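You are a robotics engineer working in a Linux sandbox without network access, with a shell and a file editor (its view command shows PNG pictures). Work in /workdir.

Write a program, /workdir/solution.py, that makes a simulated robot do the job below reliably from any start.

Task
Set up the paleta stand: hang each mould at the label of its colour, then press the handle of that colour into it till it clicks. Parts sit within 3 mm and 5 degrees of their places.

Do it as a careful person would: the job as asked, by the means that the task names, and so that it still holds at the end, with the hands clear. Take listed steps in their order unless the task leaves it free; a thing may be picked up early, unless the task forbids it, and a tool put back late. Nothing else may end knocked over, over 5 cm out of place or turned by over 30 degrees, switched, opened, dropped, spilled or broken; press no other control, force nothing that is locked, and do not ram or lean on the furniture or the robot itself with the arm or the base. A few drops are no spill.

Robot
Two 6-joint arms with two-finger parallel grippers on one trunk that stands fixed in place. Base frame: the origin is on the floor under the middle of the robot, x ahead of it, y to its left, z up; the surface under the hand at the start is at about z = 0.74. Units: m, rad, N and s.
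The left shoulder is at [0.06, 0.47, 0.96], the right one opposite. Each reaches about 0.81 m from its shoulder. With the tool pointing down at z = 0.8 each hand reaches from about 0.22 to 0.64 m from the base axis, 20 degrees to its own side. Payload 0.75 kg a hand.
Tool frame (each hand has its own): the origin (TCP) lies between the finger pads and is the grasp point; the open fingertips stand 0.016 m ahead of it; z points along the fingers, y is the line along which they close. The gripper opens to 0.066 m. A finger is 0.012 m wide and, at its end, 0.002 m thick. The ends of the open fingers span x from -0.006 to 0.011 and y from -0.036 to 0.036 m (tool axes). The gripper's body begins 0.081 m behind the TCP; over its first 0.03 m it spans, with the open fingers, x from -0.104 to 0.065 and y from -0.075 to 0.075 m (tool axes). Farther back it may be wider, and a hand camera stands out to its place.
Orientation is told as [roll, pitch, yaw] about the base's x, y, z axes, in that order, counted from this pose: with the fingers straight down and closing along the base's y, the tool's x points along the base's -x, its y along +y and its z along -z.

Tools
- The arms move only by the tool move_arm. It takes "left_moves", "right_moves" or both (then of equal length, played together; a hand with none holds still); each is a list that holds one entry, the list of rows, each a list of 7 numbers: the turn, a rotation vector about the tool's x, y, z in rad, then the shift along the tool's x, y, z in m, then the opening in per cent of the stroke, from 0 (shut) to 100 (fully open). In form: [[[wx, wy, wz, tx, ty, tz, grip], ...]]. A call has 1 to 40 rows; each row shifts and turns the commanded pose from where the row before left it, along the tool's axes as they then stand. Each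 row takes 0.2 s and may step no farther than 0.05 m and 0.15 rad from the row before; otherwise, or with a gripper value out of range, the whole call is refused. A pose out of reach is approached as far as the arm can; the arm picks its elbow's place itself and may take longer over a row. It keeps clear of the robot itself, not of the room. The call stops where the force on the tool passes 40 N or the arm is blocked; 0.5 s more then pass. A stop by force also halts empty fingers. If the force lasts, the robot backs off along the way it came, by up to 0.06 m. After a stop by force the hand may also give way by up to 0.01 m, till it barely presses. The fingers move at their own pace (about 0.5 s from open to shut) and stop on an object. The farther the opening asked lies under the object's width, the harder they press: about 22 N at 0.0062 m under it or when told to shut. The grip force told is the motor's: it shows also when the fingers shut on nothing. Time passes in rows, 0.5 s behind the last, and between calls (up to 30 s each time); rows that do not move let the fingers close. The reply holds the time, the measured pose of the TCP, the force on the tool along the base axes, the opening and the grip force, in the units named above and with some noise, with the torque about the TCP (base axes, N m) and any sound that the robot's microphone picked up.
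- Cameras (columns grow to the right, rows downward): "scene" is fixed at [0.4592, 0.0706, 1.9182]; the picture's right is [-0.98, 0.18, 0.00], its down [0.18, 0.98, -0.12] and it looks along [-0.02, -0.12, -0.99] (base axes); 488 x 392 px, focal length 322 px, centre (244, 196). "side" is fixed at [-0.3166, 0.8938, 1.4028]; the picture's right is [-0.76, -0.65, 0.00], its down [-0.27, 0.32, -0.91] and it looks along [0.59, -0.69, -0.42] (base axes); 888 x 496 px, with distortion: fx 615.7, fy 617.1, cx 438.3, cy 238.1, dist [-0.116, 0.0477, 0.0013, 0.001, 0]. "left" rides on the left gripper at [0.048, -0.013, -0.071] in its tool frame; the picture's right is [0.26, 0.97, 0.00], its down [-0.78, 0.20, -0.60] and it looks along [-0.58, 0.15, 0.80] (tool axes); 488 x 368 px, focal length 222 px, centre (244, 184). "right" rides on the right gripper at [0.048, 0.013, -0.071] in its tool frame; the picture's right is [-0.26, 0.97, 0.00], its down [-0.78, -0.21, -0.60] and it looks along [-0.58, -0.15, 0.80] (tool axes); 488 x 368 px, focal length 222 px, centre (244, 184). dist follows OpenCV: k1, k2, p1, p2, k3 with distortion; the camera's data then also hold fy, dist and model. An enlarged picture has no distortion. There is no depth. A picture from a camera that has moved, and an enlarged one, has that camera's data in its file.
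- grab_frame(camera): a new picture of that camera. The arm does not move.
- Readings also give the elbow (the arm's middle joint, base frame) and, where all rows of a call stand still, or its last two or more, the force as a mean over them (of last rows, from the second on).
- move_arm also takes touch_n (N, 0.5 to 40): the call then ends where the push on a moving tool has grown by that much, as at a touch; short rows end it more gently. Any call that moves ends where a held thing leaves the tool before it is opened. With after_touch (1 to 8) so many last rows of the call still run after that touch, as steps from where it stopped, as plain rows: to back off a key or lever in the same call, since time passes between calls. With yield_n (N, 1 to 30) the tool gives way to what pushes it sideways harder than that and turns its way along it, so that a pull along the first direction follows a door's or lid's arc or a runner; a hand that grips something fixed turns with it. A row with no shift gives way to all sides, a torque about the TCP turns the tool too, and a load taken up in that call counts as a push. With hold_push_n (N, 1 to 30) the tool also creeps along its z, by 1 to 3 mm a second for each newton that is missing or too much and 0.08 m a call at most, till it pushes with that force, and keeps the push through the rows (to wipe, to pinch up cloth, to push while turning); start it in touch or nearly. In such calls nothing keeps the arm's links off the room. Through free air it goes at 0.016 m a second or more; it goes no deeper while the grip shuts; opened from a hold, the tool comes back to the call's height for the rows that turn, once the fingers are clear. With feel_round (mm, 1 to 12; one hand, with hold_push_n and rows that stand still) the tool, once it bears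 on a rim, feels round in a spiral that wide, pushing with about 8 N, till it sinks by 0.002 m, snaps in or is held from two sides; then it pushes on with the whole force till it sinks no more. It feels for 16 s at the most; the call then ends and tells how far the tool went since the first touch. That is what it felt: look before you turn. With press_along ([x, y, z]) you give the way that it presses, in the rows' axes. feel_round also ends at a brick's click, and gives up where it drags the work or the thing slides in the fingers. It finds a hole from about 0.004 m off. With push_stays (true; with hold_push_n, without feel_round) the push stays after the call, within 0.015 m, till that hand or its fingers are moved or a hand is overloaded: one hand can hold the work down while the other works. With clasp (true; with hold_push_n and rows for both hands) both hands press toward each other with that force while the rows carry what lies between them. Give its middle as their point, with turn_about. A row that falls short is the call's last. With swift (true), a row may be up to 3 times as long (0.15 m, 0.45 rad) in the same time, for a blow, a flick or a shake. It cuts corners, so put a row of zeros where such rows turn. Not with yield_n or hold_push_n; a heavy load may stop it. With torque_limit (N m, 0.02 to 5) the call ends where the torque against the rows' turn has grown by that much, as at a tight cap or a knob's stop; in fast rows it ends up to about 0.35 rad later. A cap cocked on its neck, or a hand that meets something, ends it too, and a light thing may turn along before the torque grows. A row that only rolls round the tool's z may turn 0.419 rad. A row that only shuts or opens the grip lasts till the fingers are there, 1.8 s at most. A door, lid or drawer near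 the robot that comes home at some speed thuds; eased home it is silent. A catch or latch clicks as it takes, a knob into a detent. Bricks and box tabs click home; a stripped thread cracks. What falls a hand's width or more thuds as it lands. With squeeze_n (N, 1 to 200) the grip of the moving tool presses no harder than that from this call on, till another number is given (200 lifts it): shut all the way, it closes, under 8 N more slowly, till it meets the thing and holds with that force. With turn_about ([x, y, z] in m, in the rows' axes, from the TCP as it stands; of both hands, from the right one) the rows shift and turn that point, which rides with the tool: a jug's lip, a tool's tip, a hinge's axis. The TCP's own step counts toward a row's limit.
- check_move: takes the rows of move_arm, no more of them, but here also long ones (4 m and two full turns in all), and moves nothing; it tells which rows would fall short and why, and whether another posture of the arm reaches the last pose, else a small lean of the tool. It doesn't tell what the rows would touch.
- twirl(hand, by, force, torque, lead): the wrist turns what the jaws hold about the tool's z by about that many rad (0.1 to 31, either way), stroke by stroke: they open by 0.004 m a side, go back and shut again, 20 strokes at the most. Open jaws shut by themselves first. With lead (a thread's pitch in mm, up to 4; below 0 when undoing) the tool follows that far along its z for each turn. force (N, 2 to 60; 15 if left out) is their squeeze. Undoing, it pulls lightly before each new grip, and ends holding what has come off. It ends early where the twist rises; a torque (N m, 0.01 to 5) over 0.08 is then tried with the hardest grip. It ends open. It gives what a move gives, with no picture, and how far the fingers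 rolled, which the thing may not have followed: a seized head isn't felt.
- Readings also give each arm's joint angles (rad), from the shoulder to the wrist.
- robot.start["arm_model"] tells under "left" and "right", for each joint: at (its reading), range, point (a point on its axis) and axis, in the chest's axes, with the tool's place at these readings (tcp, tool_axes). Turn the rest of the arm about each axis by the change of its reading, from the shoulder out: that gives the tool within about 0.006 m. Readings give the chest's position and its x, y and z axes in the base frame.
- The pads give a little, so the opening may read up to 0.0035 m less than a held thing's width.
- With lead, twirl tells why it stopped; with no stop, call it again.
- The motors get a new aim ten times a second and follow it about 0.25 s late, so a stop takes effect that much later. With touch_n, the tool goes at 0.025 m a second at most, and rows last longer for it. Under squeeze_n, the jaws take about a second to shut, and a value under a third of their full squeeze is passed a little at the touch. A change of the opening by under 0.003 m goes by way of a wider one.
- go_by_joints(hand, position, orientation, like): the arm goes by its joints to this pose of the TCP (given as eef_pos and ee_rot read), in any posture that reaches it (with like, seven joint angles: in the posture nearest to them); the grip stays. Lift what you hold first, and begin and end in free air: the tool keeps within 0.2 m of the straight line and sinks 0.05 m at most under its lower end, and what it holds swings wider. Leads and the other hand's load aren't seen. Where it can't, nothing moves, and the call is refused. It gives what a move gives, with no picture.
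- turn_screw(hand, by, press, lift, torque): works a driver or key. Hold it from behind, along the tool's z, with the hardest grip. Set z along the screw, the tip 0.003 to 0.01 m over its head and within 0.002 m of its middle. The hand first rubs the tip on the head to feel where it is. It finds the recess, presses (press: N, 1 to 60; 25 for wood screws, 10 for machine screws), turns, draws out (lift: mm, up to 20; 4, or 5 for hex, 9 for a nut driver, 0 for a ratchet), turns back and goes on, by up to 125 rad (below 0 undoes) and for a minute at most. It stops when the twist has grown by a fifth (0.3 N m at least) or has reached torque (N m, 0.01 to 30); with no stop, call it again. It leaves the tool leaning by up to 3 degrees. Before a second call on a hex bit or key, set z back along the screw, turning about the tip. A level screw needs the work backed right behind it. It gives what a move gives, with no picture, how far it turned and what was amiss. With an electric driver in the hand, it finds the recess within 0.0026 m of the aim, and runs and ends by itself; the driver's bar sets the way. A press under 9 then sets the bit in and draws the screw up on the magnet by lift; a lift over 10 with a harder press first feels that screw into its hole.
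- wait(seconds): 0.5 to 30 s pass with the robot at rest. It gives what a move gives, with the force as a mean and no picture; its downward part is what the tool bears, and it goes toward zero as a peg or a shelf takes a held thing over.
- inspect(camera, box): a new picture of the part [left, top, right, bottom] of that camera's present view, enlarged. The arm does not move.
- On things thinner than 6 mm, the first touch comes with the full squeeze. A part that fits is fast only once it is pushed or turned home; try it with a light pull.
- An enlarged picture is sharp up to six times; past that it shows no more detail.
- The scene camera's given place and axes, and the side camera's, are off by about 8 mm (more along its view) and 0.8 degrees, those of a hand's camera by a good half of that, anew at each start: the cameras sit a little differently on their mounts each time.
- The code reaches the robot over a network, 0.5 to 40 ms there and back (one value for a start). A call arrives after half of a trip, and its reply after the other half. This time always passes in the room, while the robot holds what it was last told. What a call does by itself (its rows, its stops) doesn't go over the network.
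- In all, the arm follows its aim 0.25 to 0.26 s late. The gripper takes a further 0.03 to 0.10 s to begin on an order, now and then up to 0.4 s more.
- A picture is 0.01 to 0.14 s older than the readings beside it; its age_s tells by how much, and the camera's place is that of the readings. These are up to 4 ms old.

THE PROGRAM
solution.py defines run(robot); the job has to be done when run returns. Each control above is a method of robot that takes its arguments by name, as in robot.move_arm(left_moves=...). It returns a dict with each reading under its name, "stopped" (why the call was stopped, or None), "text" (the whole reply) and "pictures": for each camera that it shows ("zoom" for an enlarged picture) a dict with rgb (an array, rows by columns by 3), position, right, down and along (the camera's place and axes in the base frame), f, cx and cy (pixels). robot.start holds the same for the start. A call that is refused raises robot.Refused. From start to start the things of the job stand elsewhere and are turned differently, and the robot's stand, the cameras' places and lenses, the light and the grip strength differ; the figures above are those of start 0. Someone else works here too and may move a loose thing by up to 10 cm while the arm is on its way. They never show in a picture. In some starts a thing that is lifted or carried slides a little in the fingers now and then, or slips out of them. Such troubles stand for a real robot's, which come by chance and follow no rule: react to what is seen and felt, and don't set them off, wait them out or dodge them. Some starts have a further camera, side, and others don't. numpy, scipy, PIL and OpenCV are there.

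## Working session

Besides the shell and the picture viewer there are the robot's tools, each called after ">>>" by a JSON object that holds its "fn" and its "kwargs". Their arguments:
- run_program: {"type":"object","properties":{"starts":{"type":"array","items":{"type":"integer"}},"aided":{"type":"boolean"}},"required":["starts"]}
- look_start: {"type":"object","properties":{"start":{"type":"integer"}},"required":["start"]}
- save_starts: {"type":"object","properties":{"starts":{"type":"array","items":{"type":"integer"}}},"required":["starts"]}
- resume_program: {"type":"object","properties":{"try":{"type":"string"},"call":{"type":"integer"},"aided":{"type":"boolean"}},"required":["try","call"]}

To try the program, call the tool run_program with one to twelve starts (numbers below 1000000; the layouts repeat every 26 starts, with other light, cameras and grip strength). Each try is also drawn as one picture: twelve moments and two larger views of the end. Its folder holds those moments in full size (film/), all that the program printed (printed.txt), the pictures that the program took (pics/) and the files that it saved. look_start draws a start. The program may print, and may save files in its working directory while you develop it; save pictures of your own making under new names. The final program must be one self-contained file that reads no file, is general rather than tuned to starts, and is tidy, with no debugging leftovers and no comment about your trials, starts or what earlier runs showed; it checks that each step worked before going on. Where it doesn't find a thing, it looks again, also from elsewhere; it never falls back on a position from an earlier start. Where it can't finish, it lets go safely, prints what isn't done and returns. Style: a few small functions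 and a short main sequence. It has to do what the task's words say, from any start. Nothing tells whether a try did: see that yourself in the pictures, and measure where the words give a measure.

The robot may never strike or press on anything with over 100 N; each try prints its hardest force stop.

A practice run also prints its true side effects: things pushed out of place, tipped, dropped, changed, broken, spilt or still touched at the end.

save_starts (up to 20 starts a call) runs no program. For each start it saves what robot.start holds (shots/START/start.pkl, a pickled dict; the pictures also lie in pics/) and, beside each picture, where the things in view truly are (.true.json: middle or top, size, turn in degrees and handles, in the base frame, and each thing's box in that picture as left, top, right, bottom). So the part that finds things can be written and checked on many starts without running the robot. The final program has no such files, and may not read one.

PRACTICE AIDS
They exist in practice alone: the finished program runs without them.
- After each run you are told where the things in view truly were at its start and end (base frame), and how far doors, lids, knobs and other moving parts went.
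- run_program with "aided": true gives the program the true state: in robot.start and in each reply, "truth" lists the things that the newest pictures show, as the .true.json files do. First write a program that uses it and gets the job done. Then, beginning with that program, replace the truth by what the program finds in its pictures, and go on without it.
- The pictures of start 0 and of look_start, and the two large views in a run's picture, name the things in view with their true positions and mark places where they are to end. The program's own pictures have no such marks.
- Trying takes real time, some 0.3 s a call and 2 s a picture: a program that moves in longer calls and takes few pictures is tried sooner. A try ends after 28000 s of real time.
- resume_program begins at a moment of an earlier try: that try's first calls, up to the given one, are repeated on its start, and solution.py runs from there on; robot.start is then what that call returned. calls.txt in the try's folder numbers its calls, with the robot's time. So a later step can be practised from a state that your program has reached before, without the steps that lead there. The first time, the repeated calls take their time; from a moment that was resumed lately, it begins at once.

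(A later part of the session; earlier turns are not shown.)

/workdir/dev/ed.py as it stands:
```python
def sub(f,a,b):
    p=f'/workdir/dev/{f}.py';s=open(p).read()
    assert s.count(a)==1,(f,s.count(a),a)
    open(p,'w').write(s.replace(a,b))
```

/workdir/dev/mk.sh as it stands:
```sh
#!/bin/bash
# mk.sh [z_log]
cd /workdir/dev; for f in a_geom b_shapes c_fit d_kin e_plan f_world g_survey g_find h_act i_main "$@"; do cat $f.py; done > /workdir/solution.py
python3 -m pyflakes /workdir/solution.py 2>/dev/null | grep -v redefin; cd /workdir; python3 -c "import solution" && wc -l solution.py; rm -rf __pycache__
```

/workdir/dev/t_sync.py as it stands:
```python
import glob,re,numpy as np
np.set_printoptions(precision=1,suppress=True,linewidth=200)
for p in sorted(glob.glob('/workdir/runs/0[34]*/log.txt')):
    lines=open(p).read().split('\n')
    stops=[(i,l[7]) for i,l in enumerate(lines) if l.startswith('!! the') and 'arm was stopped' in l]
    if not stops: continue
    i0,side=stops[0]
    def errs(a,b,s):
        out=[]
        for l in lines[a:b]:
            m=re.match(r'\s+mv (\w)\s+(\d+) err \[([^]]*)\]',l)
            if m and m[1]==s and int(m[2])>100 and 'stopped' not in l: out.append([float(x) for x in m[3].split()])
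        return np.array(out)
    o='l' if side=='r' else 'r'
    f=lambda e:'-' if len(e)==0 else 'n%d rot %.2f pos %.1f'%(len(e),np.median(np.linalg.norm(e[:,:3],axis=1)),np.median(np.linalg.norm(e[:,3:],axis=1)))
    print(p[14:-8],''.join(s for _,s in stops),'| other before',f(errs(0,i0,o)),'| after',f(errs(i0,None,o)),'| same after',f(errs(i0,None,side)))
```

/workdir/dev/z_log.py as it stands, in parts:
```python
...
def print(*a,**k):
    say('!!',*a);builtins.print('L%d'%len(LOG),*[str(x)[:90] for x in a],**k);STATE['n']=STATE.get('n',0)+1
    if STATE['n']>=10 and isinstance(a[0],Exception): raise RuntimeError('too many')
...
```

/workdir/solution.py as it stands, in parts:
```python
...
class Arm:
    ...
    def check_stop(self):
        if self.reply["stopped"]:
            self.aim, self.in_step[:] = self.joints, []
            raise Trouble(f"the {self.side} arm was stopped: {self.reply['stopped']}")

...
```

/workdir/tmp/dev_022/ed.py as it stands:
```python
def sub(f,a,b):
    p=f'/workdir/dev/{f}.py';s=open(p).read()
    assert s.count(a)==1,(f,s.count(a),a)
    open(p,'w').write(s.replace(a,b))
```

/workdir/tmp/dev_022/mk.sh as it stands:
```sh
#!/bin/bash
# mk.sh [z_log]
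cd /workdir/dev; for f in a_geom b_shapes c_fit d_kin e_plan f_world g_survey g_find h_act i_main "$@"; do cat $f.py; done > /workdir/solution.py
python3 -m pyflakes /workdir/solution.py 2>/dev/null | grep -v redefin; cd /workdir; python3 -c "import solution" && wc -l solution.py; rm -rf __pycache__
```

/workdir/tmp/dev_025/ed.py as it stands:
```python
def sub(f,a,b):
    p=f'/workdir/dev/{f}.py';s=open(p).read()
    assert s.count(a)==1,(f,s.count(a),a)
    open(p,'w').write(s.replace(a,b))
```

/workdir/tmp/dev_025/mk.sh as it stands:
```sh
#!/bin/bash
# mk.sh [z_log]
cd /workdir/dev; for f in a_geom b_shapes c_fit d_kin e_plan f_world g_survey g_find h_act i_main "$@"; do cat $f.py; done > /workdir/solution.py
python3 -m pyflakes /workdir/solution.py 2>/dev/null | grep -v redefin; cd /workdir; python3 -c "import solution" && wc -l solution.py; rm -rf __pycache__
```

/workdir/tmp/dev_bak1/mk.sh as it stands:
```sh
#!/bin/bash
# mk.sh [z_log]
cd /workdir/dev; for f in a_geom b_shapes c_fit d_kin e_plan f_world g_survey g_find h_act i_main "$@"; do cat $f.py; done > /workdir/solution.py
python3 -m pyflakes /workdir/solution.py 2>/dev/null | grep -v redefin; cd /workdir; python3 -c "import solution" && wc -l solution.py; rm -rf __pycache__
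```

>>> {"fn": "run_program", "kwargs": {"starts": [1033,19,71,1026,82,288,81,1023,1018,1031,25,3], "aided": true}}

```text
start 1033: the program ran to its end; ended at 436 s after 399 calls; force stops 0; side effects: none; picture: runs/050_start1033/film.png
truly, at the start (base frame, m): paleta stand middle [0.45, 0.013, 0.779], turned -85.0 degrees; green paleta mould middle [0.387, 0.301, 0.765], turned -82.0 degrees; pink paleta mould middle [0.367, 0.444, 0.765], turned -82.0 degrees; yellow paleta mould middle [0.397, 0.23, 0.765], turned -82.0 degrees; white paleta mould middle [0.377, 0.373, 0.765], turned -82.0 degrees; green paleta handle middle [0.269, -0.323, 0.756], turned -131.0 degrees; pink paleta handle middle [0.415, -0.396, 0.796], turned -19.0 degrees; yellow paleta handle middle [0.297, -0.206, 0.796], turned 36.0 degrees; white paleta handle middle [0.496, -0.258, 0.756], turned -57.0 degrees; handle holder middle [0.379, -0.296, 0.78], turned -82.0 degrees; mould board middle [0.382, 0.337, 0.748], turned -82.0 degrees; paleta leaflet middle [0.679, 0.028, 0.873], turned -95.0 degrees
truly, at the end (base frame, m): paleta stand middle [0.45, 0.013, 0.779], turned -85.0 degrees; green paleta mould middle [0.441, 0.117, 0.796], turned 95.0 degrees; pink paleta mould middle [0.446, 0.048, 0.796], turned 95.0 degrees; yellow paleta mould middle [0.453, -0.021, 0.796], turned 95.0 degrees; white paleta mould middle [0.459, -0.091, 0.796], turned 96.0 degrees; green paleta handle middle [0.441, 0.117, 0.831], turned -85.0 degrees; pink paleta handle middle [0.446, 0.048, 0.831], turned 94.0 degrees; yellow paleta handle middle [0.453, -0.021, 0.831], turned -85.0 degrees; white paleta handle middle [0.459, -0.091, 0.831], turned -85.0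 degrees
L81 the white handle is not where it was
gml-3 yml-1 pml-9> pml-3 wml-7> wmr-4 phr1 yhr2 whr-7> ghr-10> ghl-2 whr-7> whr1 | looks 120 cpu 88 real 822

start 19: the program ran to its end; ended at 432 s after 384 calls; force stops 0; side effects: none; picture: runs/050_start19/film.png
truly, at the start (base frame, m): paleta stand middle [0.45, 0.013, 0.779], turned -85.0 degrees; green paleta mould middle [0.387, 0.301, 0.765], turned -82.0 degrees; pink paleta mould middle [0.367, 0.444, 0.765], turned -82.0 degrees; yellow paleta mould middle [0.397, 0.23, 0.765], turned -82.0 degrees; white paleta mould middle [0.377, 0.373, 0.765], turned -82.0 degrees; green paleta handle middle [0.269, -0.323, 0.756], turned -131.0 degrees; pink paleta handle middle [0.415, -0.396, 0.796], turned -19.0 degrees; yellow paleta handle middle [0.297, -0.206, 0.796], turned 36.0 degrees; white paleta handle middle [0.496, -0.258, 0.756], turned -57.0 degrees; handle holder middle [0.379, -0.296, 0.78], turned -82.0 degrees; paleta leaflet middle [0.679, 0.028, 0.873], turned -95.0 degrees; mould board middle [0.382, 0.337, 0.748], turned -82.0 degrees
truly, at the end (base frame, m): paleta stand middle [0.45, 0.013, 0.779], turned -85.0 degrees; green paleta mould middle [0.441, 0.117, 0.796], turned 95.0 degrees; pink paleta mould middle [0.446, 0.049, 0.796], turned 95.0 degrees; yellow paleta mould middle [0.452, -0.021, 0.796], turned 95.0 degrees; white paleta mould middle [0.459, -0.091, 0.796], turned 95.0 degrees; green paleta handle middle [0.441, 0.117, 0.831], turned -85.0 degrees; pink paleta handle middle [0.446, 0.049, 0.831], turned 95.0 degrees; yellow paleta handle middle [0.452, -0.021, 0.831], turned -85.0 degrees; white paleta handle middle [0.459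, -0.091, 0.831], turned -85.0 degrees
gml-3 yml-1 pml-9> pml-3 wml-7> wmr-3 phr1 yhr2 whr-7> whr0 ghr-9> ghl-2 | looks 117 cpu 88 real 831

start 71: the program ran to its end; ended at 402 s after 386 calls; force stops 0; side effects: none; picture: runs/050_start71/film.png
truly, at the start (base frame, m): paleta stand middle [0.45, 0.013, 0.779], turned -85.0 degrees; green paleta mould middle [0.387, 0.301, 0.765], turned -82.0 degrees; pink paleta mould middle [0.367, 0.444, 0.765], turned -82.0 degrees; yellow paleta mould middle [0.397, 0.23, 0.765], turned -82.0 degrees; white paleta mould middle [0.377, 0.373, 0.765], turned -82.0 degrees; green paleta handle middle [0.269, -0.323, 0.756], turned -131.0 degrees; pink paleta handle middle [0.415, -0.396, 0.796], turned -19.0 degrees; yellow paleta handle middle [0.297, -0.206, 0.796], turned 36.0 degrees; white paleta handle middle [0.496, -0.258, 0.756], turned -57.0 degrees; handle holder middle [0.379, -0.296, 0.78], turned -82.0 degrees; mould board middle [0.382, 0.337, 0.748], turned -82.0 degrees; paleta leaflet middle [0.679, 0.028, 0.873], turned -95.0 degrees
truly, at the end (base frame, m): paleta stand middle [0.45, 0.013, 0.779], turned -85.0 degrees; green paleta mould middle [0.441, 0.118, 0.796], turned 95.0 degrees; pink paleta mould middle [0.447, 0.049, 0.796], turned 95.0 degrees; yellow paleta mould middle [0.453, -0.021, 0.796], turned 95.0 degrees; white paleta mould middle [0.459, -0.09, 0.796], turned 95.0 degrees; green paleta handle middle [0.441, 0.118, 0.831], turned -85.0 degrees; pink paleta handle middle [0.447, 0.049, 0.831], turned 95.0 degrees; yellow paleta handle middle [0.453, -0.021, 0.831], turned -85.0 degrees; white paleta handle middle [0.459, -0.09, 0.831], turned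 -85.0 degrees
gml-3 yml-1 pml-9> pml-3 wml-9> wmr-5 phr1 yhr2 ghr-9> ghl-3 whr-7> whr1 | looks 115 cpu 75 real 755

start 1026: the program ran to its end; ended at 449 s after 403 calls; force stops 0; side effects: none; picture: runs/050_start1026/film.png
truly, at the start (base frame, m): paleta stand middle [0.553, 0.013, 0.779], turned -86.0 degrees; green paleta mould middle [0.495, 0.3, 0.765], turned -93.0 degrees; pink paleta mould middle [0.502, 0.444, 0.765], turned -93.0 degrees; yellow paleta mould middle [0.492, 0.228, 0.765], turned -93.0 degrees; white paleta mould middle [0.498, 0.372, 0.765], turned -93.0 degrees; green paleta handle middle [0.383, -0.277, 0.758], turned -159.0 degrees; pink paleta handle middle [0.513, -0.449, 0.758], turned -59.0 degrees; yellow paleta handle middle [0.329, -0.203, 0.756], turned -31.0 degrees; white paleta handle middle [0.586, -0.251, 0.816], turned -106.0 degrees; mould board middle [0.497, 0.336, 0.748], turned -93.0 degrees; handle holder middle [0.535, -0.284, 0.78], turned -106.0 degrees
truly, at the end (base frame, m): paleta stand middle [0.553, 0.013, 0.779], turned -86.0 degrees; green paleta mould middle [0.545, 0.117, 0.796], turned 94.0 degrees; pink paleta mould middle [0.551, 0.047, 0.796], turned 94.0 degrees; yellow paleta mould middle [0.556, -0.021, 0.796], turned 94.0 degrees; white paleta mould middle [0.561, -0.092, 0.796], turned 94.0 degrees; green paleta handle middle [0.545, 0.117, 0.831], turned 94.0 degrees; pink paleta handle middle [0.551, 0.047, 0.831], turned -86.0 degrees; yellow paleta handle middle [0.556, -0.021, 0.831], turned -86.0 degrees; white paleta handle middle [0.561, -0.092, 0.831], turned -86.0 degrees
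gml-3 pml-6 yml-8> ymr-4 wml-7> wmr-3 ghr-7> ghl-3 phr-8> phl1 yhr-2 whr2 | looks 120 cpu 72 real 810

start 82: the program ran to its end; ended at 611 s after 527 calls; force stops 0; side effects: none; picture: runs/050_start82/film.png
truly, at the start (base frame, m): paleta stand middle [0.559, 0.007, 0.779], turned -77.0 degrees; green paleta mould middle [0.501, 0.29, 0.765], turned -89.0 degrees; pink paleta mould middle [0.498, 0.434, 0.765], turned -89.0 degrees; yellow paleta mould middle [0.502, 0.218, 0.765], turned -89.0 degrees; white paleta mould middle [0.499, 0.362, 0.765], turned -89.0 degrees; green paleta handle middle [0.453, -0.32, 0.816], turned -90.0 degrees; pink paleta handle middle [0.631, -0.275, 0.758], turned -83.0 degrees; yellow paleta handle middle [0.475, -0.144, 0.758], turned -70.0 degrees; white paleta handle middle [0.628, -0.214, 0.758], turned 133.0 degrees; handle holder middle [0.493, -0.275, 0.78], turned -90.0 degrees; mould board middle [0.5, 0.326, 0.748], turned -89.0 degrees
truly, at the end (base frame, m): paleta stand middle [0.559, 0.007, 0.779], turned -77.0 degrees; green paleta mould middle [0.537, 0.11, 0.796], turned 103.0 degrees; pink paleta mould middle [0.551, 0.042, 0.796], turned 103.0 degrees; yellow paleta mould middle [0.568, -0.027, 0.796], turned 103.0 degrees; white paleta mould middle [0.583, -0.096, 0.796], turned 103.0 degrees; green paleta handle middle [0.537, 0.11, 0.831], turned 103.0 degrees; pink paleta handle middle [0.551, 0.042, 0.831], turned 103.0 degrees; yellow paleta handle middle [0.568, -0.027, 0.831], turned -77.0 degrees; white paleta handle middle [0.583, -0.096, 0.831], turned 103.0 degrees
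L26 the yellow mould is not where it was
L115 the right arm was stopped: stopped in row 1 (right hand): the held thing left the tool; th
L131 the pink handle has slid in the fingers
L134 the pink handle is not seen in the hand
gml-3 pml-8 yml-7> wml-5> wmr-1 yml-10> ymr-6 ghr-2> ghl1 yhr-9> yhr-2 whr-10> whr-2 whr-2 phr-11> phr-11> phr-3 | looks 155 cpu 154 real 1113

start 288: the program ran to its end; ended at 425 s after 372 calls; force stops 0; side effects: none; picture: runs/050_start288/film.png
truly, at the start (base frame, m): paleta stand middle [0.448, 0.0, 0.779], turned -90.0 degrees; green paleta mould middle [0.386, 0.3, 0.765], turned -107.0 degrees; pink paleta mould middle [0.429, 0.437, 0.765], turned -107.0 degrees; yellow paleta mould middle [0.364, 0.231, 0.765], turned -107.0 degrees; white paleta mould middle [0.408, 0.369, 0.765], turned -107.0 degrees; green paleta handle middle [0.281, -0.268, 0.754], turned -93.0 degrees; pink paleta handle middle [0.438, -0.345, 0.816], turned -90.0 degrees; yellow paleta handle middle [0.4, -0.206, 0.762], turned 161.0 degrees; white paleta handle middle [0.539, -0.187, 0.758], turned 44.0 degrees; handle holder middle [0.398, -0.3, 0.78], turned -90.0 degrees; mould board middle [0.397, 0.334, 0.748], turned -107.0 degrees; paleta leaflet middle [0.672, -0.035, 0.873], turned -82.0 degrees
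truly, at the end (base frame, m): paleta stand middle [0.448, 0.0, 0.779], turned -90.0 degrees; green paleta mould middle [0.448, 0.104, 0.796], turned 90.0 degrees; pink paleta mould middle [0.448, 0.036, 0.796], turned 90.0 degrees; yellow paleta mould middle [0.448, -0.035, 0.796], turned 91.0 degrees; white paleta mould middle [0.449, -0.104, 0.796], turned 90.0 degrees; green paleta handle middle [0.448, 0.104, 0.831], turned -91.0 degrees; pink paleta handle middle [0.448, 0.036, 0.831], turned -90.0 degrees; yellow paleta handle middle [0.448, -0.035, 0.831], turned 91.0 degrees; white paleta handle middle [0.449, -0.104, 0.831], turned 90.0 degrees
L98 the right arm finds no free way
gml-5 pml-6 yml-7 wml-7> wmr-3 ghr-8> ghl-1 phr2 yhr-8 whr-8> whr-2 whr-5 | looks 109 cpu 85 real 812

start 81: the program ran to its end; ended at 501 s after 452 calls; force stops 0; side effects: none; picture: runs/050_start81/film.png
truly, at the start (base frame, m): paleta stand middle [0.498, -0.004, 0.779], turned -96.0 degrees; green paleta mould middle [0.443, 0.296, 0.765], turned -87.0 degrees; pink paleta mould middle [0.435, 0.439, 0.765], turned -87.0 degrees; yellow paleta mould middle [0.447, 0.224, 0.765], turned -87.0 degrees; white paleta mould middle [0.439, 0.367, 0.765], turned -87.0 degrees; green paleta handle middle [0.302, -0.436, 0.758], turned 140.0 degrees; pink paleta handle middle [0.611, -0.359, 0.758], turned -120.0 degrees; yellow paleta handle middle [0.37, -0.252, 0.816], turned -79.0 degrees; white paleta handle middle [0.531, -0.249, 0.758], turned -140.0 degrees; mould board middle [0.441, 0.331, 0.748], turned -87.0 degrees; handle holder middle [0.418, -0.289, 0.78], turned -79.0 degrees; paleta leaflet middle [0.718, -0.012, 0.873],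 turned -78.0 degrees
truly, at the end (base frame, m): paleta stand middle [0.498, -0.004, 0.779], turned -96.0 degrees; green paleta mould middle [0.509, 0.1, 0.796], turned 85.0 degrees; pink paleta mould middle [0.501, 0.032, 0.796], turned 84.0 degrees; yellow paleta mould middle [0.496, -0.038, 0.796], turned 84.0 degrees; white paleta mould middle [0.489, -0.108, 0.796], turned 85.0 degrees; green paleta handle middle [0.509, 0.1, 0.831], turned -95.0 degrees; pink paleta handle middle [0.501, 0.032, 0.831], turned 85.0 degrees; yellow paleta handle middle [0.496, -0.038, 0.831], turned -96.0 degrees; white paleta handle middle [0.489, -0.108, 0.831], turned 85.0 degrees
L35 the white mould is not where it was
L50 the right arm was stopped: stopped in row 3 (right hand): the held thing left the tool; th
L124 the white handle did not click
gml-4 pml-6 yml-4 wml-7> wml-7> wmr-4 wmr-4 ghr-7> ghl1 phr-8> phl0 yhr2 whr-8> whr-2 | looks 131 cpu 91 real 944

start 1023: the program ran to its end; ended at 471 s after 427 calls; force stops 0; side effects: none; picture: runs/050_start1023/film.png
truly, at the start (base frame, m): paleta stand middle [0.473, -0.056, 0.779], turned -116.0 degrees; green paleta mould middle [0.454, 0.246, 0.765], turned -84.0 degrees; pink paleta mould middle [0.44, 0.389, 0.765], turned -84.0 degrees; yellow paleta mould middle [0.461, 0.174, 0.765], turned -84.0 degrees; white paleta mould middle [0.447, 0.317, 0.765], turned -84.0 degrees; green paleta handle middle [0.358, -0.485, 0.758], turned 121.0 degrees; pink paleta handle middle [0.541, -0.332, 0.753], turned -128.0 degrees; yellow paleta handle middle [0.325, -0.307, 0.763], turned -161.0 degrees; white paleta handle middle [0.462, -0.289, 0.816], turned -90.0 degrees; handle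 holder middle [0.422, -0.334, 0.78], turned -90.0 degrees; mould board middle [0.45, 0.282, 0.748], turned -84.0 degrees; paleta leaflet middle [0.724, -0.008, 0.873], turned -93.0 degrees
truly, at the end (base frame, m): paleta stand middle [0.473, -0.056, 0.779], turned -116.0 degrees; green paleta mould middle [0.519, 0.037, 0.796], turned 64.0 degrees; pink paleta mould middle [0.489, -0.025, 0.796], turned 63.0 degrees; yellow paleta mould middle [0.458, -0.087, 0.796], turned 64.0 degrees; white paleta mould middle [0.427, -0.151, 0.796], turned 64.0 degrees; green paleta handle middle [0.519, 0.037, 0.831], turned -117.0 degrees; pink paleta handle middle [0.489, -0.025, 0.831], turned 64.0 degrees; yellow paleta handle middle [0.458, -0.087, 0.831], turned -117.0 degrees; white paleta handle middle [0.427, -0.151, 0.831], turned 64.0 degrees
L27 the yellow mould is not where it was
L100 the pink handle has slid in the fingers
gml-5 pml-6 yml-4 wml-5> wmr-0 yml-4 ghr-8> ghr1 yhr-9> yhr-6 phr-8> phl-1 whr2 | looks 125 cpu 98 real 879

start 1018: the program ran to its end; ended at 487 s after 440 calls; force stops 0; side effects: none; picture: runs/050_start1018/film.png
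truly, at the start (base frame, m): paleta stand middle [0.559, 0.007, 0.779], turned -77.0 degrees; green paleta mould middle [0.501, 0.29, 0.765], turned -89.0 degrees; pink paleta mould middle [0.498, 0.434, 0.765], turned -89.0 degrees; yellow paleta mould middle [0.502, 0.218, 0.765], turned -89.0 degrees; white paleta mould middle [0.499, 0.362, 0.765], turned -89.0 degrees; green paleta handle middle [0.453, -0.32, 0.816], turned -90.0 degrees; pink paleta handle middle [0.631, -0.275, 0.758], turned -83.0 degrees; yellow paleta handle middle [0.475, -0.144, 0.758], turned -70.0 degrees; white paleta handle middle [0.628, -0.214, 0.758], turned 133.0 degrees; handle holder middle [0.493, -0.275, 0.78], turned -90.0 degrees; mould board middle [0.5, 0.326, 0.748], turned -89.0 degrees; paleta leaflet middle [0.784, -0.035, 0.873], turned -95.0 degrees
truly, at the end (base frame, m): paleta stand middle [0.559, 0.007, 0.779], turned -77.0 degrees; green paleta mould middle [0.537, 0.109, 0.796], turned 102.0 degrees; pink paleta mould middle [0.551, 0.041, 0.796], turned 103.0 degrees; yellow paleta mould middle [0.568, -0.026, 0.796], turned 103.0 degrees; white paleta mould middle [0.583, -0.095, 0.796], turned 103.0 degrees; green paleta handle middle [0.537, 0.109, 0.831], turned -78.0 degrees; pink paleta handle middle [0.551, 0.041, 0.831], turned 103.0 degrees; yellow paleta handle middle [0.568, -0.026, 0.831], turned -77.0 degrees; white paleta handle middle [0.583, -0.095, 0.831], turned 103.0 degrees
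gml-3 pml-8 yml-7> ymr-3 wml-7> wmr-3 ghr-3> ghl1 yhr-9> yhr-2 whr-10> whr-1 phr-11> phr-3 | looks 133 cpu 97 real 902

start 1031: the program ran to its end; ended at 449 s after 382 calls; force stops 0; side effects: none; picture: runs/050_start1031/film.png
truly, at the start (base frame, m): paleta stand middle [0.439, 0.003, 0.779], turned -95.0 degrees; green paleta mould middle [0.405, 0.295, 0.765], turned -91.0 degrees; pink paleta mould middle [0.409, 0.439, 0.765], turned -91.0 degrees; yellow paleta mould middle [0.404, 0.223, 0.765], turned -91.0 degrees; white paleta mould middle [0.407, 0.367, 0.765], turned -91.0 degrees; green paleta handle middle [0.472, -0.574, 0.758], turned -146.0 degrees; pink paleta handle middle [0.555, -0.297, 0.758], turned -24.0 degrees; yellow paleta handle middle [0.331, -0.18, 0.758], turned -152.0 degrees; white paleta handle middle [0.493, -0.283, 0.758], turned -23.0 degrees; handle holder middle [0.375, -0.293, 0.78], turned -79.0 degrees; mould board middle [0.406, 0.331, 0.748], turned -91.0 degrees; paleta leaflet middle [0.672, -0.024, 0.873], turned -104.0 degrees
truly, at the end (base frame, m): paleta stand middle [0.439, 0.003, 0.779], turned -95.0 degrees; green paleta mould middle [0.448, 0.107, 0.796], turned 86.0 degrees; pink paleta mould middle [0.442, 0.039, 0.796], turned 86.0 degrees; yellow paleta mould middle [0.437, -0.031, 0.796], turned 85.0 degrees; white paleta mould middle [0.431, -0.101, 0.796], turned 86.0 degrees; green paleta handle middle [0.448, 0.107, 0.831], turned -94.0 degrees; pink paleta handle middle [0.442, 0.039, 0.831], turned -94.0 degrees; yellow paleta handle middle [0.437, -0.031, 0.831], turned 85.0 degrees; white paleta handle middle [0.431, -0.101, 0.831], turned 85.0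 degrees
gml-3 pml-8 yml-3 wml-8> wmr-4 ghr-7> ghl1 yhr-2 whr-8> whr-3 phr-10> phr-4 | looks 114 cpu 78 real 830

start 25: the program ran to its end; ended at 457 s after 393 calls; force stops 0; side effects: none; picture: runs/050_start25/film.png
truly, at the start (base frame, m): paleta stand middle [0.499, 0.002, 0.779], turned -98.0 degrees; green paleta mould middle [0.43, 0.293, 0.765], turned -80.0 degrees; pink paleta mould middle [0.406, 0.435, 0.765], turned -80.0 degrees; yellow paleta mould middle [0.442, 0.222, 0.765], turned -80.0 degrees; white paleta mould middle [0.418, 0.364, 0.765], turned -80.0 degrees; green paleta handle middle [0.379, -0.491, 0.758], turned -105.0 degrees; pink paleta handle middle [0.478, -0.461, 0.756], turned 156.0 degrees; yellow paleta handle middle [0.315, -0.267, 0.756], turned 77.0 degrees; white paleta handle middle [0.481, -0.293, 0.816], turned -101.0 degrees; mould board middle [0.424, 0.328, 0.748], turned -80.0 degrees; handle holder middle [0.433, -0.329, 0.78], turned -101.0 degrees; paleta leaflet middle [0.725, 0.033, 0.873], turned -92.0 degrees
truly, at the end (base frame, m): paleta stand middle [0.499, 0.002, 0.779], turned -98.0 degrees; green paleta mould middle [0.513, 0.105, 0.796], turned 82.0 degrees; pink paleta mould middle [0.503, 0.037, 0.796], turned 82.0 degrees; yellow paleta mould middle [0.494, -0.032, 0.796], turned 82.0 degrees; white paleta mould middle [0.486, -0.102, 0.796], turned 82.0 degrees; green paleta handle middle [0.513, 0.105, 0.831], turned -98.0 degrees; pink paleta handle middle [0.503, 0.037, 0.831], turned -98.0 degrees; yellow paleta handle middle [0.494, -0.032, 0.831], turned -98.0 degrees; white paleta handle middle [0.486, -0.102, 0.831], turned 82.0 degrees
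gml-4 pml-7 yml-4 wml-7> wmr-3 ghr-8> ghl-2 phr-7> phl1 yhr-7> yhr1 whr2 | looks 117 cpu 81 real 848

start 3: the program ran to its end; ended at 452 s after 405 calls; force stops 0; side effects: none; picture: runs/050_start3/film.png
truly, at the start (base frame, m): paleta stand middle [0.498, -0.004, 0.779], turned -96.0 degrees; green paleta mould middle [0.443, 0.296, 0.765], turned -87.0 degrees; pink paleta mould middle [0.435, 0.439, 0.765], turned -87.0 degrees; yellow paleta mould middle [0.447, 0.224, 0.765], turned -87.0 degrees; white paleta mould middle [0.439, 0.367, 0.765], turned -87.0 degrees; green paleta handle middle [0.302, -0.436, 0.758], turned 140.0 degrees; pink paleta handle middle [0.611, -0.359, 0.758], turned -120.0 degrees; yellow paleta handle middle [0.37, -0.252, 0.816], turned -79.0 degrees; white paleta handle middle [0.531, -0.249, 0.758], turned -140.0 degrees; handle holder middle [0.418, -0.289, 0.78], turned -79.0 degrees; mould board middle [0.441, 0.331, 0.748], turned -87.0 degrees; paleta leaflet middle [0.718, -0.012, 0.873], turned -78.0 degrees
truly, at the end (base frame, m): paleta stand middle [0.499, -0.004, 0.779], turned -96.0 degrees; green paleta mould middle [0.508, 0.101, 0.796], turned 84.0 degrees; pink paleta mould middle [0.502, 0.032, 0.796], turned 84.0 degrees; yellow paleta mould middle [0.495, -0.038, 0.796], turned 84.0 degrees; white paleta mould middle [0.489, -0.108, 0.796], turned 85.0 degrees; green paleta handle middle [0.508, 0.101, 0.831], turned -96.0 degrees; pink paleta handle middle [0.502, 0.032, 0.831], turned -96.0 degrees; yellow paleta handle middle [0.495, -0.038, 0.831], turned 84.0 degrees; white paleta handle middle [0.489, -0.108, 0.831], turned 84.0 degrees
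gml-4 pml-7 yml-5 wml-7> wmr-3 ghr-7> ghl1 phr-8> phr1 yhr2 whr-8> whr-2 | looks 117 cpu 72 real 847
```

```bash
cd /workdir/dev; ./mk.sh; grep -l -E "leant|hardest press" ../runs/05*/log.txt
```

```text
1757 solution.py
```

```bash
cd /workdir/dev; python3 t_sync.py | tail -2; python3 - <<'EOF'
from ed import sub
sub('d_kin','''    def check_stop(self):
''','''    def check_stop(self):
        if "leant on" in self.reply["text"]:
            print(f"the {self.side} arm leant on something")
''')
EOF
./mk.sh; cp ../solution.py final_candidate_2.py; python3 -c "print([s%26 for s in range(2040,2066)])"
```

```text
039_start82 l | other before n3 rot 0.40 pos 2.6 | after n31 rot 0.37 pos 1.6 | same after n17 rot 0.41 pos 2.3
042_start1033 r | other before n23 rot 0.30 pos 1.2 | after n4 rot 0.88 pos 4.5 | same after n16 rot 0.32 pos 2.0
1759 solution.py
[12, 13, 14, 15, 16, 17, 18, 19, 20, 21, 22, 23, 24, 25, 0, 1, 2, 3, 4, 5, 6, 7, 8, 9, 10, 11]
```

>>> {"fn": "run_program", "kwargs": {"starts": [2040,2041,2042,2043,2044,2045,2046,2047,2048,2049,2050,2051]}}

```text
start 2040: the program ran to its end; ended at 603 s after 558 calls; force stops 0; side effects: none; picture: runs/051_start2040/film.png
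truly, at the start (base frame, m): paleta stand middle [0.553, 0.013, 0.779], turned -86.0 degrees; green paleta mould middle [0.495, 0.3, 0.765], turned -93.0 degrees; pink paleta mould middle [0.502, 0.444, 0.765], turned -93.0 degrees; yellow paleta mould middle [0.492, 0.228, 0.765], turned -93.0 degrees; white paleta mould middle [0.498, 0.372, 0.765], turned -93.0 degrees; green paleta handle middle [0.383, -0.277, 0.758], turned -159.0 degrees; pink paleta handle middle [0.513, -0.449, 0.758], turned -59.0 degrees; yellow paleta handle middle [0.329, -0.203, 0.756], turned -31.0 degrees; white paleta handle middle [0.586, -0.251, 0.816], turned -106.0 degrees; handle holder middle [0.535, -0.284, 0.78], turned -106.0 degrees; mould board middle [0.497, 0.336, 0.748], turned -93.0 degrees
truly, at the end (base frame, m): paleta stand middle [0.555, -0.022, 0.779], turned -84.0 degrees; green paleta mould middle [0.546, 0.082, 0.796], turned 96.0 degrees; pink paleta mould middle [0.552, 0.014, 0.796], turned 96.0 degrees; yellow paleta mould middle [0.559, -0.056, 0.796], turned 95.0 degrees; white paleta mould middle [0.564, -0.126, 0.796], turned 95.0 degrees; green paleta handle middle [0.546, 0.082, 0.831], turned 95.0 degrees; pink paleta handle middle [0.552, 0.014, 0.831], turned 96.0 degrees; yellow paleta handle middle [0.559, -0.056, 0.831], turned 96.0 degrees; white paleta handle middle [0.564, -0.126, 0.831], turned -85.0 degrees
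the yellow mould has slid in the fingers
the green mould is not where it was
the green mould is not where it was
the right arm finds no free way
the yellow handle is not where it was
the right arm was stopped: stopped in row 11 (right hand): the held thing left the tool; the commanded pose is now the measured one

start 2041: the program ran to its end; ended at 496 s after 449 calls; force stops 0; side effects: none; picture: runs/051_start2041/film.png
truly, at the start (base frame, m): paleta stand middle [0.551, -0.01, 0.779], turned 92.0 degrees; green paleta mould middle [0.481, 0.3, 0.765], turned -95.0 degrees; pink paleta mould middle [0.492, 0.443, 0.765], turned -95.0 degrees; yellow paleta mould middle [0.475, 0.228, 0.765], turned -95.0 degrees; white paleta mould middle [0.486, 0.371, 0.765], turned -95.0 degrees; green paleta handle middle [0.388, -0.477, 0.758], turned 146.0 degrees; pink paleta handle middle [0.564, -0.449, 0.758], turned 84.0 degrees; yellow paleta handle middle [0.362, -0.374, 0.758], turned 167.0 degrees; white paleta handle middle [0.516, -0.25, 0.816], turned -93.0 degrees; handle holder middle [0.474, -0.293, 0.78], turned -93.0 degrees; mould board middle [0.484, 0.335, 0.748], turned -95.0 degrees; paleta leaflet middle [0.76, -0.034, 0.873], turned -98.0 degrees
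truly, at the end (base frame, m): paleta stand middle [0.551, -0.01, 0.779], turned 92.0 degrees; green paleta mould middle [0.556, -0.115, 0.796], turned 93.0 degrees; pink paleta mould middle [0.553, -0.045, 0.796], turned 92.0 degrees; yellow paleta mould middle [0.55, 0.026, 0.796], turned 92.0 degrees; white paleta mould middle [0.547, 0.095, 0.796], turned 92.0 degrees; green paleta handle middle [0.556, -0.115, 0.831], turned -87.0 degrees; pink paleta handle middle [0.553, -0.045, 0.831], turned 93.0 degrees; yellow paleta handle middle [0.55, 0.026, 0.831], turned -88.0 degrees; white paleta handle middle [0.547, 0.095, 0.831], turned 92.0 degrees
the white mould has slid in the fingers
the pink mould has slid in the fingers
the pink mould is not where it was

start 2042: the program ran to its end; ended at 587 s after 525 calls; force stops 0; side effects: none; picture: runs/051_start2042/film.png
truly, at the start (base frame, m): paleta stand middle [0.529, -0.142, 0.779], turned -85.0 degrees; green paleta mould middle [0.517, 0.142, 0.765], turned -92.0 degrees; pink paleta mould middle [0.522, 0.286, 0.765], turned -92.0 degrees; yellow paleta mould middle [0.515, 0.07, 0.765], turned -92.0 degrees; white paleta mould middle [0.52, 0.214, 0.765], turned -92.0 degrees; green paleta handle middle [0.517, -0.571, 0.796], turned -160.0 degrees; pink paleta handle middle [0.603, -0.455, 0.753], turned -121.0 degrees; yellow paleta handle middle [0.378, -0.425, 0.796], turned -59.0 degrees; white paleta handle middle [0.552, -0.352, 0.758], turned 4.0 degrees; handle holder middle [0.486, -0.471, 0.78], turned -65.0 degrees; mould board middle [0.519, 0.178, 0.748], turned -92.0 degrees
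truly, at the end (base frame, m): paleta stand middle [0.529, -0.141, 0.779], turned -85.0 degrees; green paleta mould middle [0.519, -0.036, 0.796], turned 96.0 degrees; pink paleta mould middle [0.526, -0.106, 0.796], turned 95.0 degrees; yellow paleta mould middle [0.533, -0.176, 0.796], turned 95.0 degrees; white paleta mould middle [0.539, -0.245, 0.796], turned 96.0 degrees; green paleta handle middle [0.519, -0.036, 0.831], turned -84.0 degrees; pink paleta handle middle [0.526, -0.106, 0.831], turned 96.0 degrees; yellow paleta handle middle [0.533, -0.176, 0.831], turned 95.0 degrees; white paleta handle middle [0.539, -0.245, 0.831], turned 96.0 degrees
the right arm was stopped: stopped in row 11 (right hand): the held thing left the tool; the commanded pose is now the measured one

start 2043: the program ran to its end; ended at 398 s after 362 calls; force stops 0; side effects: none; picture: runs/051_start2043/film.png
truly, at the start (base frame, m): paleta stand middle [0.408, -0.116, 0.779], turned -115.0 degrees; green paleta mould middle [0.418, 0.196, 0.765], turned -91.0 degrees; pink paleta mould middle [0.421, 0.339, 0.765], turned -91.0 degrees; yellow paleta mould middle [0.417, 0.124, 0.765], turned -91.0 degrees; white paleta mould middle [0.419, 0.268, 0.765], turned -91.0 degrees; green paleta handle middle [0.338, -0.47, 0.816], turned -93.0 degrees; pink paleta handle middle [0.498, -0.454, 0.756], turned -114.0 degrees; yellow paleta handle middle [0.343, -0.381, 0.816], turned -93.0 degrees; white paleta handle middle [0.546, -0.305, 0.758], turned -18.0 degrees; mould board middle [0.419, 0.232, 0.748], turned -91.0 degrees; handle holder middle [0.38, -0.428, 0.78], turned -93.0 degrees; paleta leaflet middle [0.66, -0.061, 0.873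], turned -87.0 degrees
truly, at the end (base frame, m): paleta stand middle [0.408, -0.116, 0.779], turned -115.0 degrees; green paleta mould middle [0.452, -0.02, 0.796], turned 65.0 degrees; pink paleta mould middle [0.422, -0.083, 0.796], turned 65.0 degrees; yellow paleta mould middle [0.392, -0.147, 0.796], turned 65.0 degrees; white paleta mould middle [0.363, -0.21, 0.796], turned -115.0 degrees; green paleta handle middle [0.452, -0.02, 0.831], turned -115.0 degrees; pink paleta handle middle [0.422, -0.083, 0.831], turned 65.0 degrees; yellow paleta handle middle [0.392, -0.147, 0.831], turned -115.0 degrees; white paleta handle middle [0.363, -0.21, 0.831], turned 65.0 degrees; handle holder middle [0.38, -0.428, 0.78], turned -93.0 degrees

start 2044: the program ran to its end; ended at 495 s after 436 calls; force stops 0; side effects: none; picture: runs/051_start2044/film.png
truly, at the start (base frame, m): paleta stand middle [0.546, -0.157, 0.779], turned -88.0 degrees; green paleta mould middle [0.486, 0.142, 0.765], turned -95.0 degrees; pink paleta mould middle [0.498, 0.285, 0.765], turned -95.0 degrees; yellow paleta mould middle [0.48, 0.07, 0.765], turned -95.0 degrees; white paleta mould middle [0.492, 0.213, 0.765], turned -95.0 degrees; green paleta handle middle [0.434, -0.485, 0.816], turned -87.0 degrees; pink paleta handle middle [0.619, -0.517, 0.758], turned 172.0 degrees; yellow paleta handle middle [0.462, -0.281, 0.757], turned 112.0 degrees; white paleta handle middle [0.624, -0.426, 0.753], turned -72.0 degrees; mould board middle [0.489, 0.178, 0.748], turned -95.0 degrees; handle holder middle [0.471, -0.438, 0.78], turned -87.0 degrees
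truly, at the end (base frame, m): paleta stand middle [0.546, -0.157, 0.779], turned -88.0 degrees; green paleta mould middle [0.543, -0.051, 0.796], turned 91.0 degrees; pink paleta mould middle [0.546, -0.121, 0.796], turned 92.0 degrees; yellow paleta mould middle [0.548, -0.191, 0.796], turned 92.0 degrees; white paleta mould middle [0.55, -0.261, 0.796], turned 92.0 degrees; green paleta handle middle [0.543, -0.051, 0.831], turned 91.0 degrees; pink paleta handle middle [0.546, -0.121, 0.831], turned -88.0 degrees; yellow paleta handle middle [0.548, -0.191, 0.831], turned 92.0 degrees; white paleta handle middle [0.55, -0.261, 0.831], turned -88.0 degrees

start 2045: the program ran to its end; ended at 467 s after 404 calls; force stops 0; side effects: none; picture: runs/051_start2045/film.png
truly, at the start (base frame, m): paleta stand middle [0.439, 0.003, 0.779], turned -95.0 degrees; green paleta mould middle [0.405, 0.295, 0.765], turned -91.0 degrees; pink paleta mould middle [0.409, 0.439, 0.765], turned -91.0 degrees; yellow paleta mould middle [0.404, 0.223, 0.765], turned -91.0 degrees; white paleta mould middle [0.407, 0.367, 0.765], turned -91.0 degrees; green paleta handle middle [0.472, -0.574, 0.758], turned -146.0 degrees; pink paleta handle middle [0.555, -0.297, 0.758], turned -24.0 degrees; yellow paleta handle middle [0.331, -0.18, 0.758], turned -152.0 degrees; white paleta handle middle [0.493, -0.283, 0.758], turned -23.0 degrees; handle holder middle [0.375, -0.293, 0.78], turned -79.0 degrees; mould board middle [0.406, 0.331, 0.748], turned -91.0 degrees; paleta leaflet middle [0.672, -0.024, 0.873], turned -104.0 degrees
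truly, at the end (base frame, m): paleta stand middle [0.439, 0.003, 0.779], turned -95.0 degrees; green paleta mould middle [0.448, 0.109, 0.796], turned 85.0 degrees; pink paleta mould middle [0.442, 0.038, 0.796], turned 85.0 degrees; yellow paleta mould middle [0.437, -0.031, 0.796], turned 85.0 degrees; white paleta mould middle [0.431, -0.101, 0.796], turned 85.0 degrees; green paleta handle middle [0.448, 0.109, 0.831], turned 85.0 degrees; pink paleta handle middle [0.442, 0.038, 0.831], turned -95.0 degrees; yellow paleta handle middle [0.437, -0.031, 0.831], turned 85.0 degrees; white paleta handle middle [0.431, -0.101, 0.831], turned 85.0 degrees

start 2046: the program ran to its end; ended at 519 s after 441 calls; force stops 0; side effects: none; picture: runs/051_start2046/film.png
truly, at the start (base frame, m): paleta stand middle [0.383, -0.163, 0.779], turned -64.0 degrees; green paleta mould middle [0.379, 0.14, 0.765], turned -68.0 degrees; pink paleta mould middle [0.325, 0.274, 0.765], turned -68.0 degrees; yellow paleta mould middle [0.406, 0.073, 0.765], turned -68.0 degrees; white paleta mould middle [0.352, 0.207, 0.765], turned -68.0 degrees; green paleta handle middle [0.291, -0.515, 0.816], turned -95.0 degrees; pink paleta handle middle [0.457, -0.55, 0.756], turned -8.0 degrees; yellow paleta handle middle [0.299, -0.426, 0.816], turned -95.0 degrees; white paleta handle middle [0.449, -0.455, 0.756], turned 136.0 degrees; handle holder middle [0.335, -0.474, 0.78], turned -95.0 degrees; mould board middle [0.366, 0.174, 0.748], turned -68.0 degrees; paleta leaflet middle [0.637, -0.164, 0.873], turned -90.0 degrees
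truly, at the end (base frame, m): paleta stand middle [0.383, -0.163, 0.779], turned -64.0 degrees; green paleta mould middle [0.336, -0.069, 0.796], turned 116.0 degrees; pink paleta mould middle [0.366, -0.132, 0.796], turned 116.0 degrees; yellow paleta mould middle [0.398, -0.195, 0.796], turned 117.0 degrees; white paleta mould middle [0.43, -0.258, 0.796], turned 116.0 degrees; green paleta handle middle [0.336, -0.069, 0.831], turned -64.0 degrees; pink paleta handle middle [0.366, -0.132, 0.831], turned -64.0 degrees; yellow paleta handle middle [0.398, -0.195, 0.831], turned -63.0 degrees; white paleta handle middle [0.43, -0.258, 0.831], turned 116.0 degrees; handle holder middle [0.335, -0.474, 0.78], turned -95.0 degrees; folded blue t-shirt middle [0.393, 0.548, 0.771], turned -89.0 degrees
the white handle has slid in the fingers

start 2047: the program ran to its end; ended at 479 s after 420 calls; force stops 0; side effects: none; picture: runs/051_start2047/film.png
truly, at the start (base frame, m): paleta stand middle [0.45, 0.013, 0.779], turned -85.0 degrees; green paleta mould middle [0.387, 0.301, 0.765], turned -82.0 degrees; pink paleta mould middle [0.367, 0.444, 0.765], turned -82.0 degrees; yellow paleta mould middle [0.397, 0.23, 0.765], turned -82.0 degrees; white paleta mould middle [0.377, 0.373, 0.765], turned -82.0 degrees; green paleta handle middle [0.269, -0.323, 0.756], turned -131.0 degrees; pink paleta handle middle [0.415, -0.396, 0.796], turned -19.0 degrees; yellow paleta handle middle [0.297, -0.206, 0.796], turned 36.0 degrees; white paleta handle middle [0.496, -0.258, 0.756], turned -57.0 degrees; handle holder middle [0.379, -0.296, 0.78], turned -82.0 degrees; mould board middle [0.382, 0.337, 0.748], turned -82.0 degrees
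truly, at the end (base frame, m): paleta stand middle [0.45, 0.013, 0.779], turned -85.0 degrees; green paleta mould middle [0.441, 0.117, 0.796], turned 95.0 degrees; pink paleta mould middle [0.446, 0.049, 0.796], turned 95.0 degrees; yellow paleta mould middle [0.452, -0.021, 0.796], turned 95.0 degrees; white paleta mould middle [0.459, -0.09, 0.796], turned 95.0 degrees; green paleta handle middle [0.441, 0.117, 0.831], turned -85.0 degrees; pink paleta handle middle [0.446, 0.049, 0.831], turned 95.0 degrees; yellow paleta handle middle [0.452, -0.021, 0.831], turned 95.0 degrees; white paleta handle middle [0.459, -0.09, 0.831], turned -86.0 degrees
the green handle is not where it was
there is less room at the green handle than it seemed
there is less room at the green handle than it seemed

start 2048: the program ran to its end; ended at 471 s after 426 calls; force stops 0; side effects: none; picture: runs/051_start2048/film.png
truly, at the start (base frame, m): paleta stand middle [0.548, -0.041, 0.779], turned -93.0 degrees; green paleta mould middle [0.511, 0.25, 0.765], turned -87.0 degrees; pink paleta mould middle [0.503, 0.394, 0.765], turned -87.0 degrees; yellow paleta mould middle [0.514, 0.178, 0.765], turned -87.0 degrees; white paleta mould middle [0.507, 0.322, 0.765], turned -87.0 degrees; green paleta handle middle [0.442, -0.44, 0.796], turned 109.0 degrees; pink paleta handle middle [0.596, -0.455, 0.764], turned -83.0 degrees; yellow paleta handle middle [0.372, -0.364, 0.758], turned -16.0 degrees; white paleta handle middle [0.573, -0.211, 0.763], turned 168.0 degrees; mould board middle [0.509, 0.286, 0.748], turned -87.0 degrees; handle holder middle [0.514, -0.355, 0.78], turned -85.0 degrees
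truly, at the end (base frame, m): paleta stand middle [0.548, -0.041, 0.779], turned -93.0 degrees; green paleta mould middle [0.555, 0.063, 0.796], turned 87.0 degrees; pink paleta mould middle [0.551, -0.005, 0.796], turned 87.0 degrees; yellow paleta mould middle [0.546, -0.075, 0.796], turned 87.0 degrees; white paleta mould middle [0.541, -0.146, 0.796], turned 87.0 degrees; green paleta handle middle [0.555, 0.063, 0.831], turned 87.0 degrees; pink paleta handle middle [0.551, -0.005, 0.831], turned 87.0 degrees; yellow paleta handle middle [0.546, -0.075, 0.831], turned 87.0 degrees; white paleta handle middle [0.541, -0.146, 0.831], turned -92.0 degrees
there is less room at the white handle than it seemed
the right arm has no straight way
the white handle has slid in the fingers

start 2049: the program ran to its end; ended at 451 s after 389 calls; force stops 0; side effects: none; picture: runs/051_start2049/film.png
truly, at the start (base frame, m): paleta stand middle [0.443, -0.167, 0.779], turned -90.0 degrees; green paleta mould middle [0.43, 0.141, 0.765], turned -73.0 degrees; pink paleta mould middle [0.389, 0.279, 0.765], turned -73.0 degrees; yellow paleta mould middle [0.451, 0.072, 0.765], turned -73.0 degrees; white paleta mould middle [0.41, 0.21, 0.765], turned -73.0 degrees; green paleta handle middle [0.258, -0.412, 0.758], turned 28.0 degrees; pink paleta handle middle [0.438, -0.495, 0.816], turned -90.0 degrees; yellow paleta handle middle [0.391, -0.324, 0.77], turned 106.0 degrees; white paleta handle middle [0.525, -0.492, 0.758], turned -160.0 degrees; handle holder middle [0.398, -0.45, 0.78], turned -90.0 degrees; paleta leaflet middle [0.669, -0.195, 0.873], turned -91.0 degrees; mould board middle [0.42, 0.176, 0.748], turned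 -73.0 degrees
truly, at the end (base frame, m): paleta stand middle [0.443, -0.167, 0.779], turned -90.0 degrees; green paleta mould middle [0.443, -0.062, 0.796], turned 90.0 degrees; pink paleta mould middle [0.442, -0.132, 0.796], turned 90.0 degrees; yellow paleta mould middle [0.443, -0.202, 0.796], turned 90.0 degrees; white paleta mould middle [0.444, -0.272, 0.796], turned -90.0 degrees; green paleta handle middle [0.443, -0.062, 0.831], turned -90.0 degrees; pink paleta handle middle [0.442, -0.132, 0.831], turned 91.0 degrees; yellow paleta handle middle [0.443, -0.202, 0.831], turned 90.0 degrees; white paleta handle middle [0.444, -0.272, 0.831], turned -90.0 degrees; handle holder middle [0.398, -0.45, 0.78], turned -90.0 degrees

start 2050: the program ran to its end; ended at 593 s after 548 calls; force stops 0; side effects: none; picture: runs/051_start2050/film.png
truly, at the start (base frame, m): paleta stand middle [0.378, -0.145, 0.779], turned -100.0 degrees; green paleta mould middle [0.351, 0.146, 0.765], turned -91.0 degrees; pink paleta mould middle [0.354, 0.29, 0.765], turned -91.0 degrees; yellow paleta mould middle [0.349, 0.074, 0.765], turned -91.0 degrees; white paleta mould middle [0.353, 0.218, 0.765], turned -91.0 degrees; green paleta handle middle [0.416, -0.598, 0.758], turned 66.0 degrees; pink paleta handle middle [0.5, -0.49, 0.758], turned 132.0 degrees; yellow paleta handle middle [0.285, -0.407, 0.816], turned -84.0 degrees; white paleta handle middle [0.474, -0.324, 0.758], turned 8.0 degrees; handle holder middle [0.33, -0.448, 0.78], turned -84.0 degrees; mould board middle [0.352, 0.182, 0.748], turned -91.0 degrees; paleta leaflet middle [0.631, -0.118, 0.873], turned -90.0 degrees
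truly, at the end (base frame, m): paleta stand middle [0.378, -0.145, 0.779], turned -100.0 degrees; green paleta mould middle [0.397, -0.043, 0.796], turned 80.0 degrees; pink paleta mould middle [0.384, -0.111, 0.796], turned 79.0 degrees; yellow paleta mould middle [0.373, -0.179, 0.796], turned -100.0 degrees; white paleta mould middle [0.361, -0.248, 0.796], turned -100.0 degrees; green paleta handle middle [0.397, -0.043, 0.831], turned -101.0 degrees; pink paleta handle middle [0.384, -0.111, 0.831], turned 79.0 degrees; yellow paleta handle middle [0.373, -0.179, 0.831], turned 80.0 degrees; white paleta handle middle [0.361, -0.248, 0.831], turned -100.0 degrees; handle holder middle [0.33, -0.448, 0.78], turned -84.0 degrees; folded blue t-shirt middle [0.393, 0.548, 0.771], turned -89.0 degrees; folded blue t-shirt middle [0.397, 0.541, 0.75], turned -91.0 degrees
the right arm fell short

start 2051: the program ran to its end; ended at 421 s after 373 calls; force stops 0; side effects: none; picture: runs/051_start2051/film.png
truly, at the start (base frame, m): paleta stand middle [0.444, -0.001, 0.779], turned -110.0 degrees; green paleta mould middle [0.411, 0.287, 0.765], turned -95.0 degrees; pink paleta mould middle [0.424, 0.431, 0.765], turned -95.0 degrees; yellow paleta mould middle [0.405, 0.215, 0.765], turned -95.0 degrees; white paleta mould middle [0.418, 0.359, 0.765], turned -95.0 degrees; green paleta handle middle [0.39, -0.471, 0.758], turned -173.0 degrees; pink paleta handle middle [0.579, -0.324, 0.758], turned -58.0 degrees; yellow paleta handle middle [0.383, -0.246, 0.81], turned -70.0 degrees; white paleta handle middle [0.523, -0.274, 0.758], turned 99.0 degrees; handle holder middle [0.38, -0.299, 0.78], turned -93.0 degrees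; mould board middle [0.415, 0.323, 0.748], turned -95.0 degrees; paleta leaflet middle [0.68, 0.032, 0.873], turned -82.0 degrees
truly, at the end (base frame, m): paleta stand middle [0.444, -0.001, 0.779], turned -110.0 degrees; green paleta mould middle [0.48, 0.098, 0.796], turned 70.0 degrees; pink paleta mould middle [0.457, 0.031, 0.796], turned 70.0 degrees; yellow paleta mould middle [0.433, -0.034, 0.796], turned 70.0 degrees; white paleta mould middle [0.41, -0.1, 0.796], turned 70.0 degrees; green paleta handle middle [0.48, 0.098, 0.831], turned -110.0 degrees; pink paleta handle middle [0.457, 0.031, 0.831], turned -110.0 degrees; yellow paleta handle middle [0.433, -0.034, 0.831], turned -110.0 degrees; white paleta handle middle [0.41, -0.1, 0.831], turned 70.0 degrees
```

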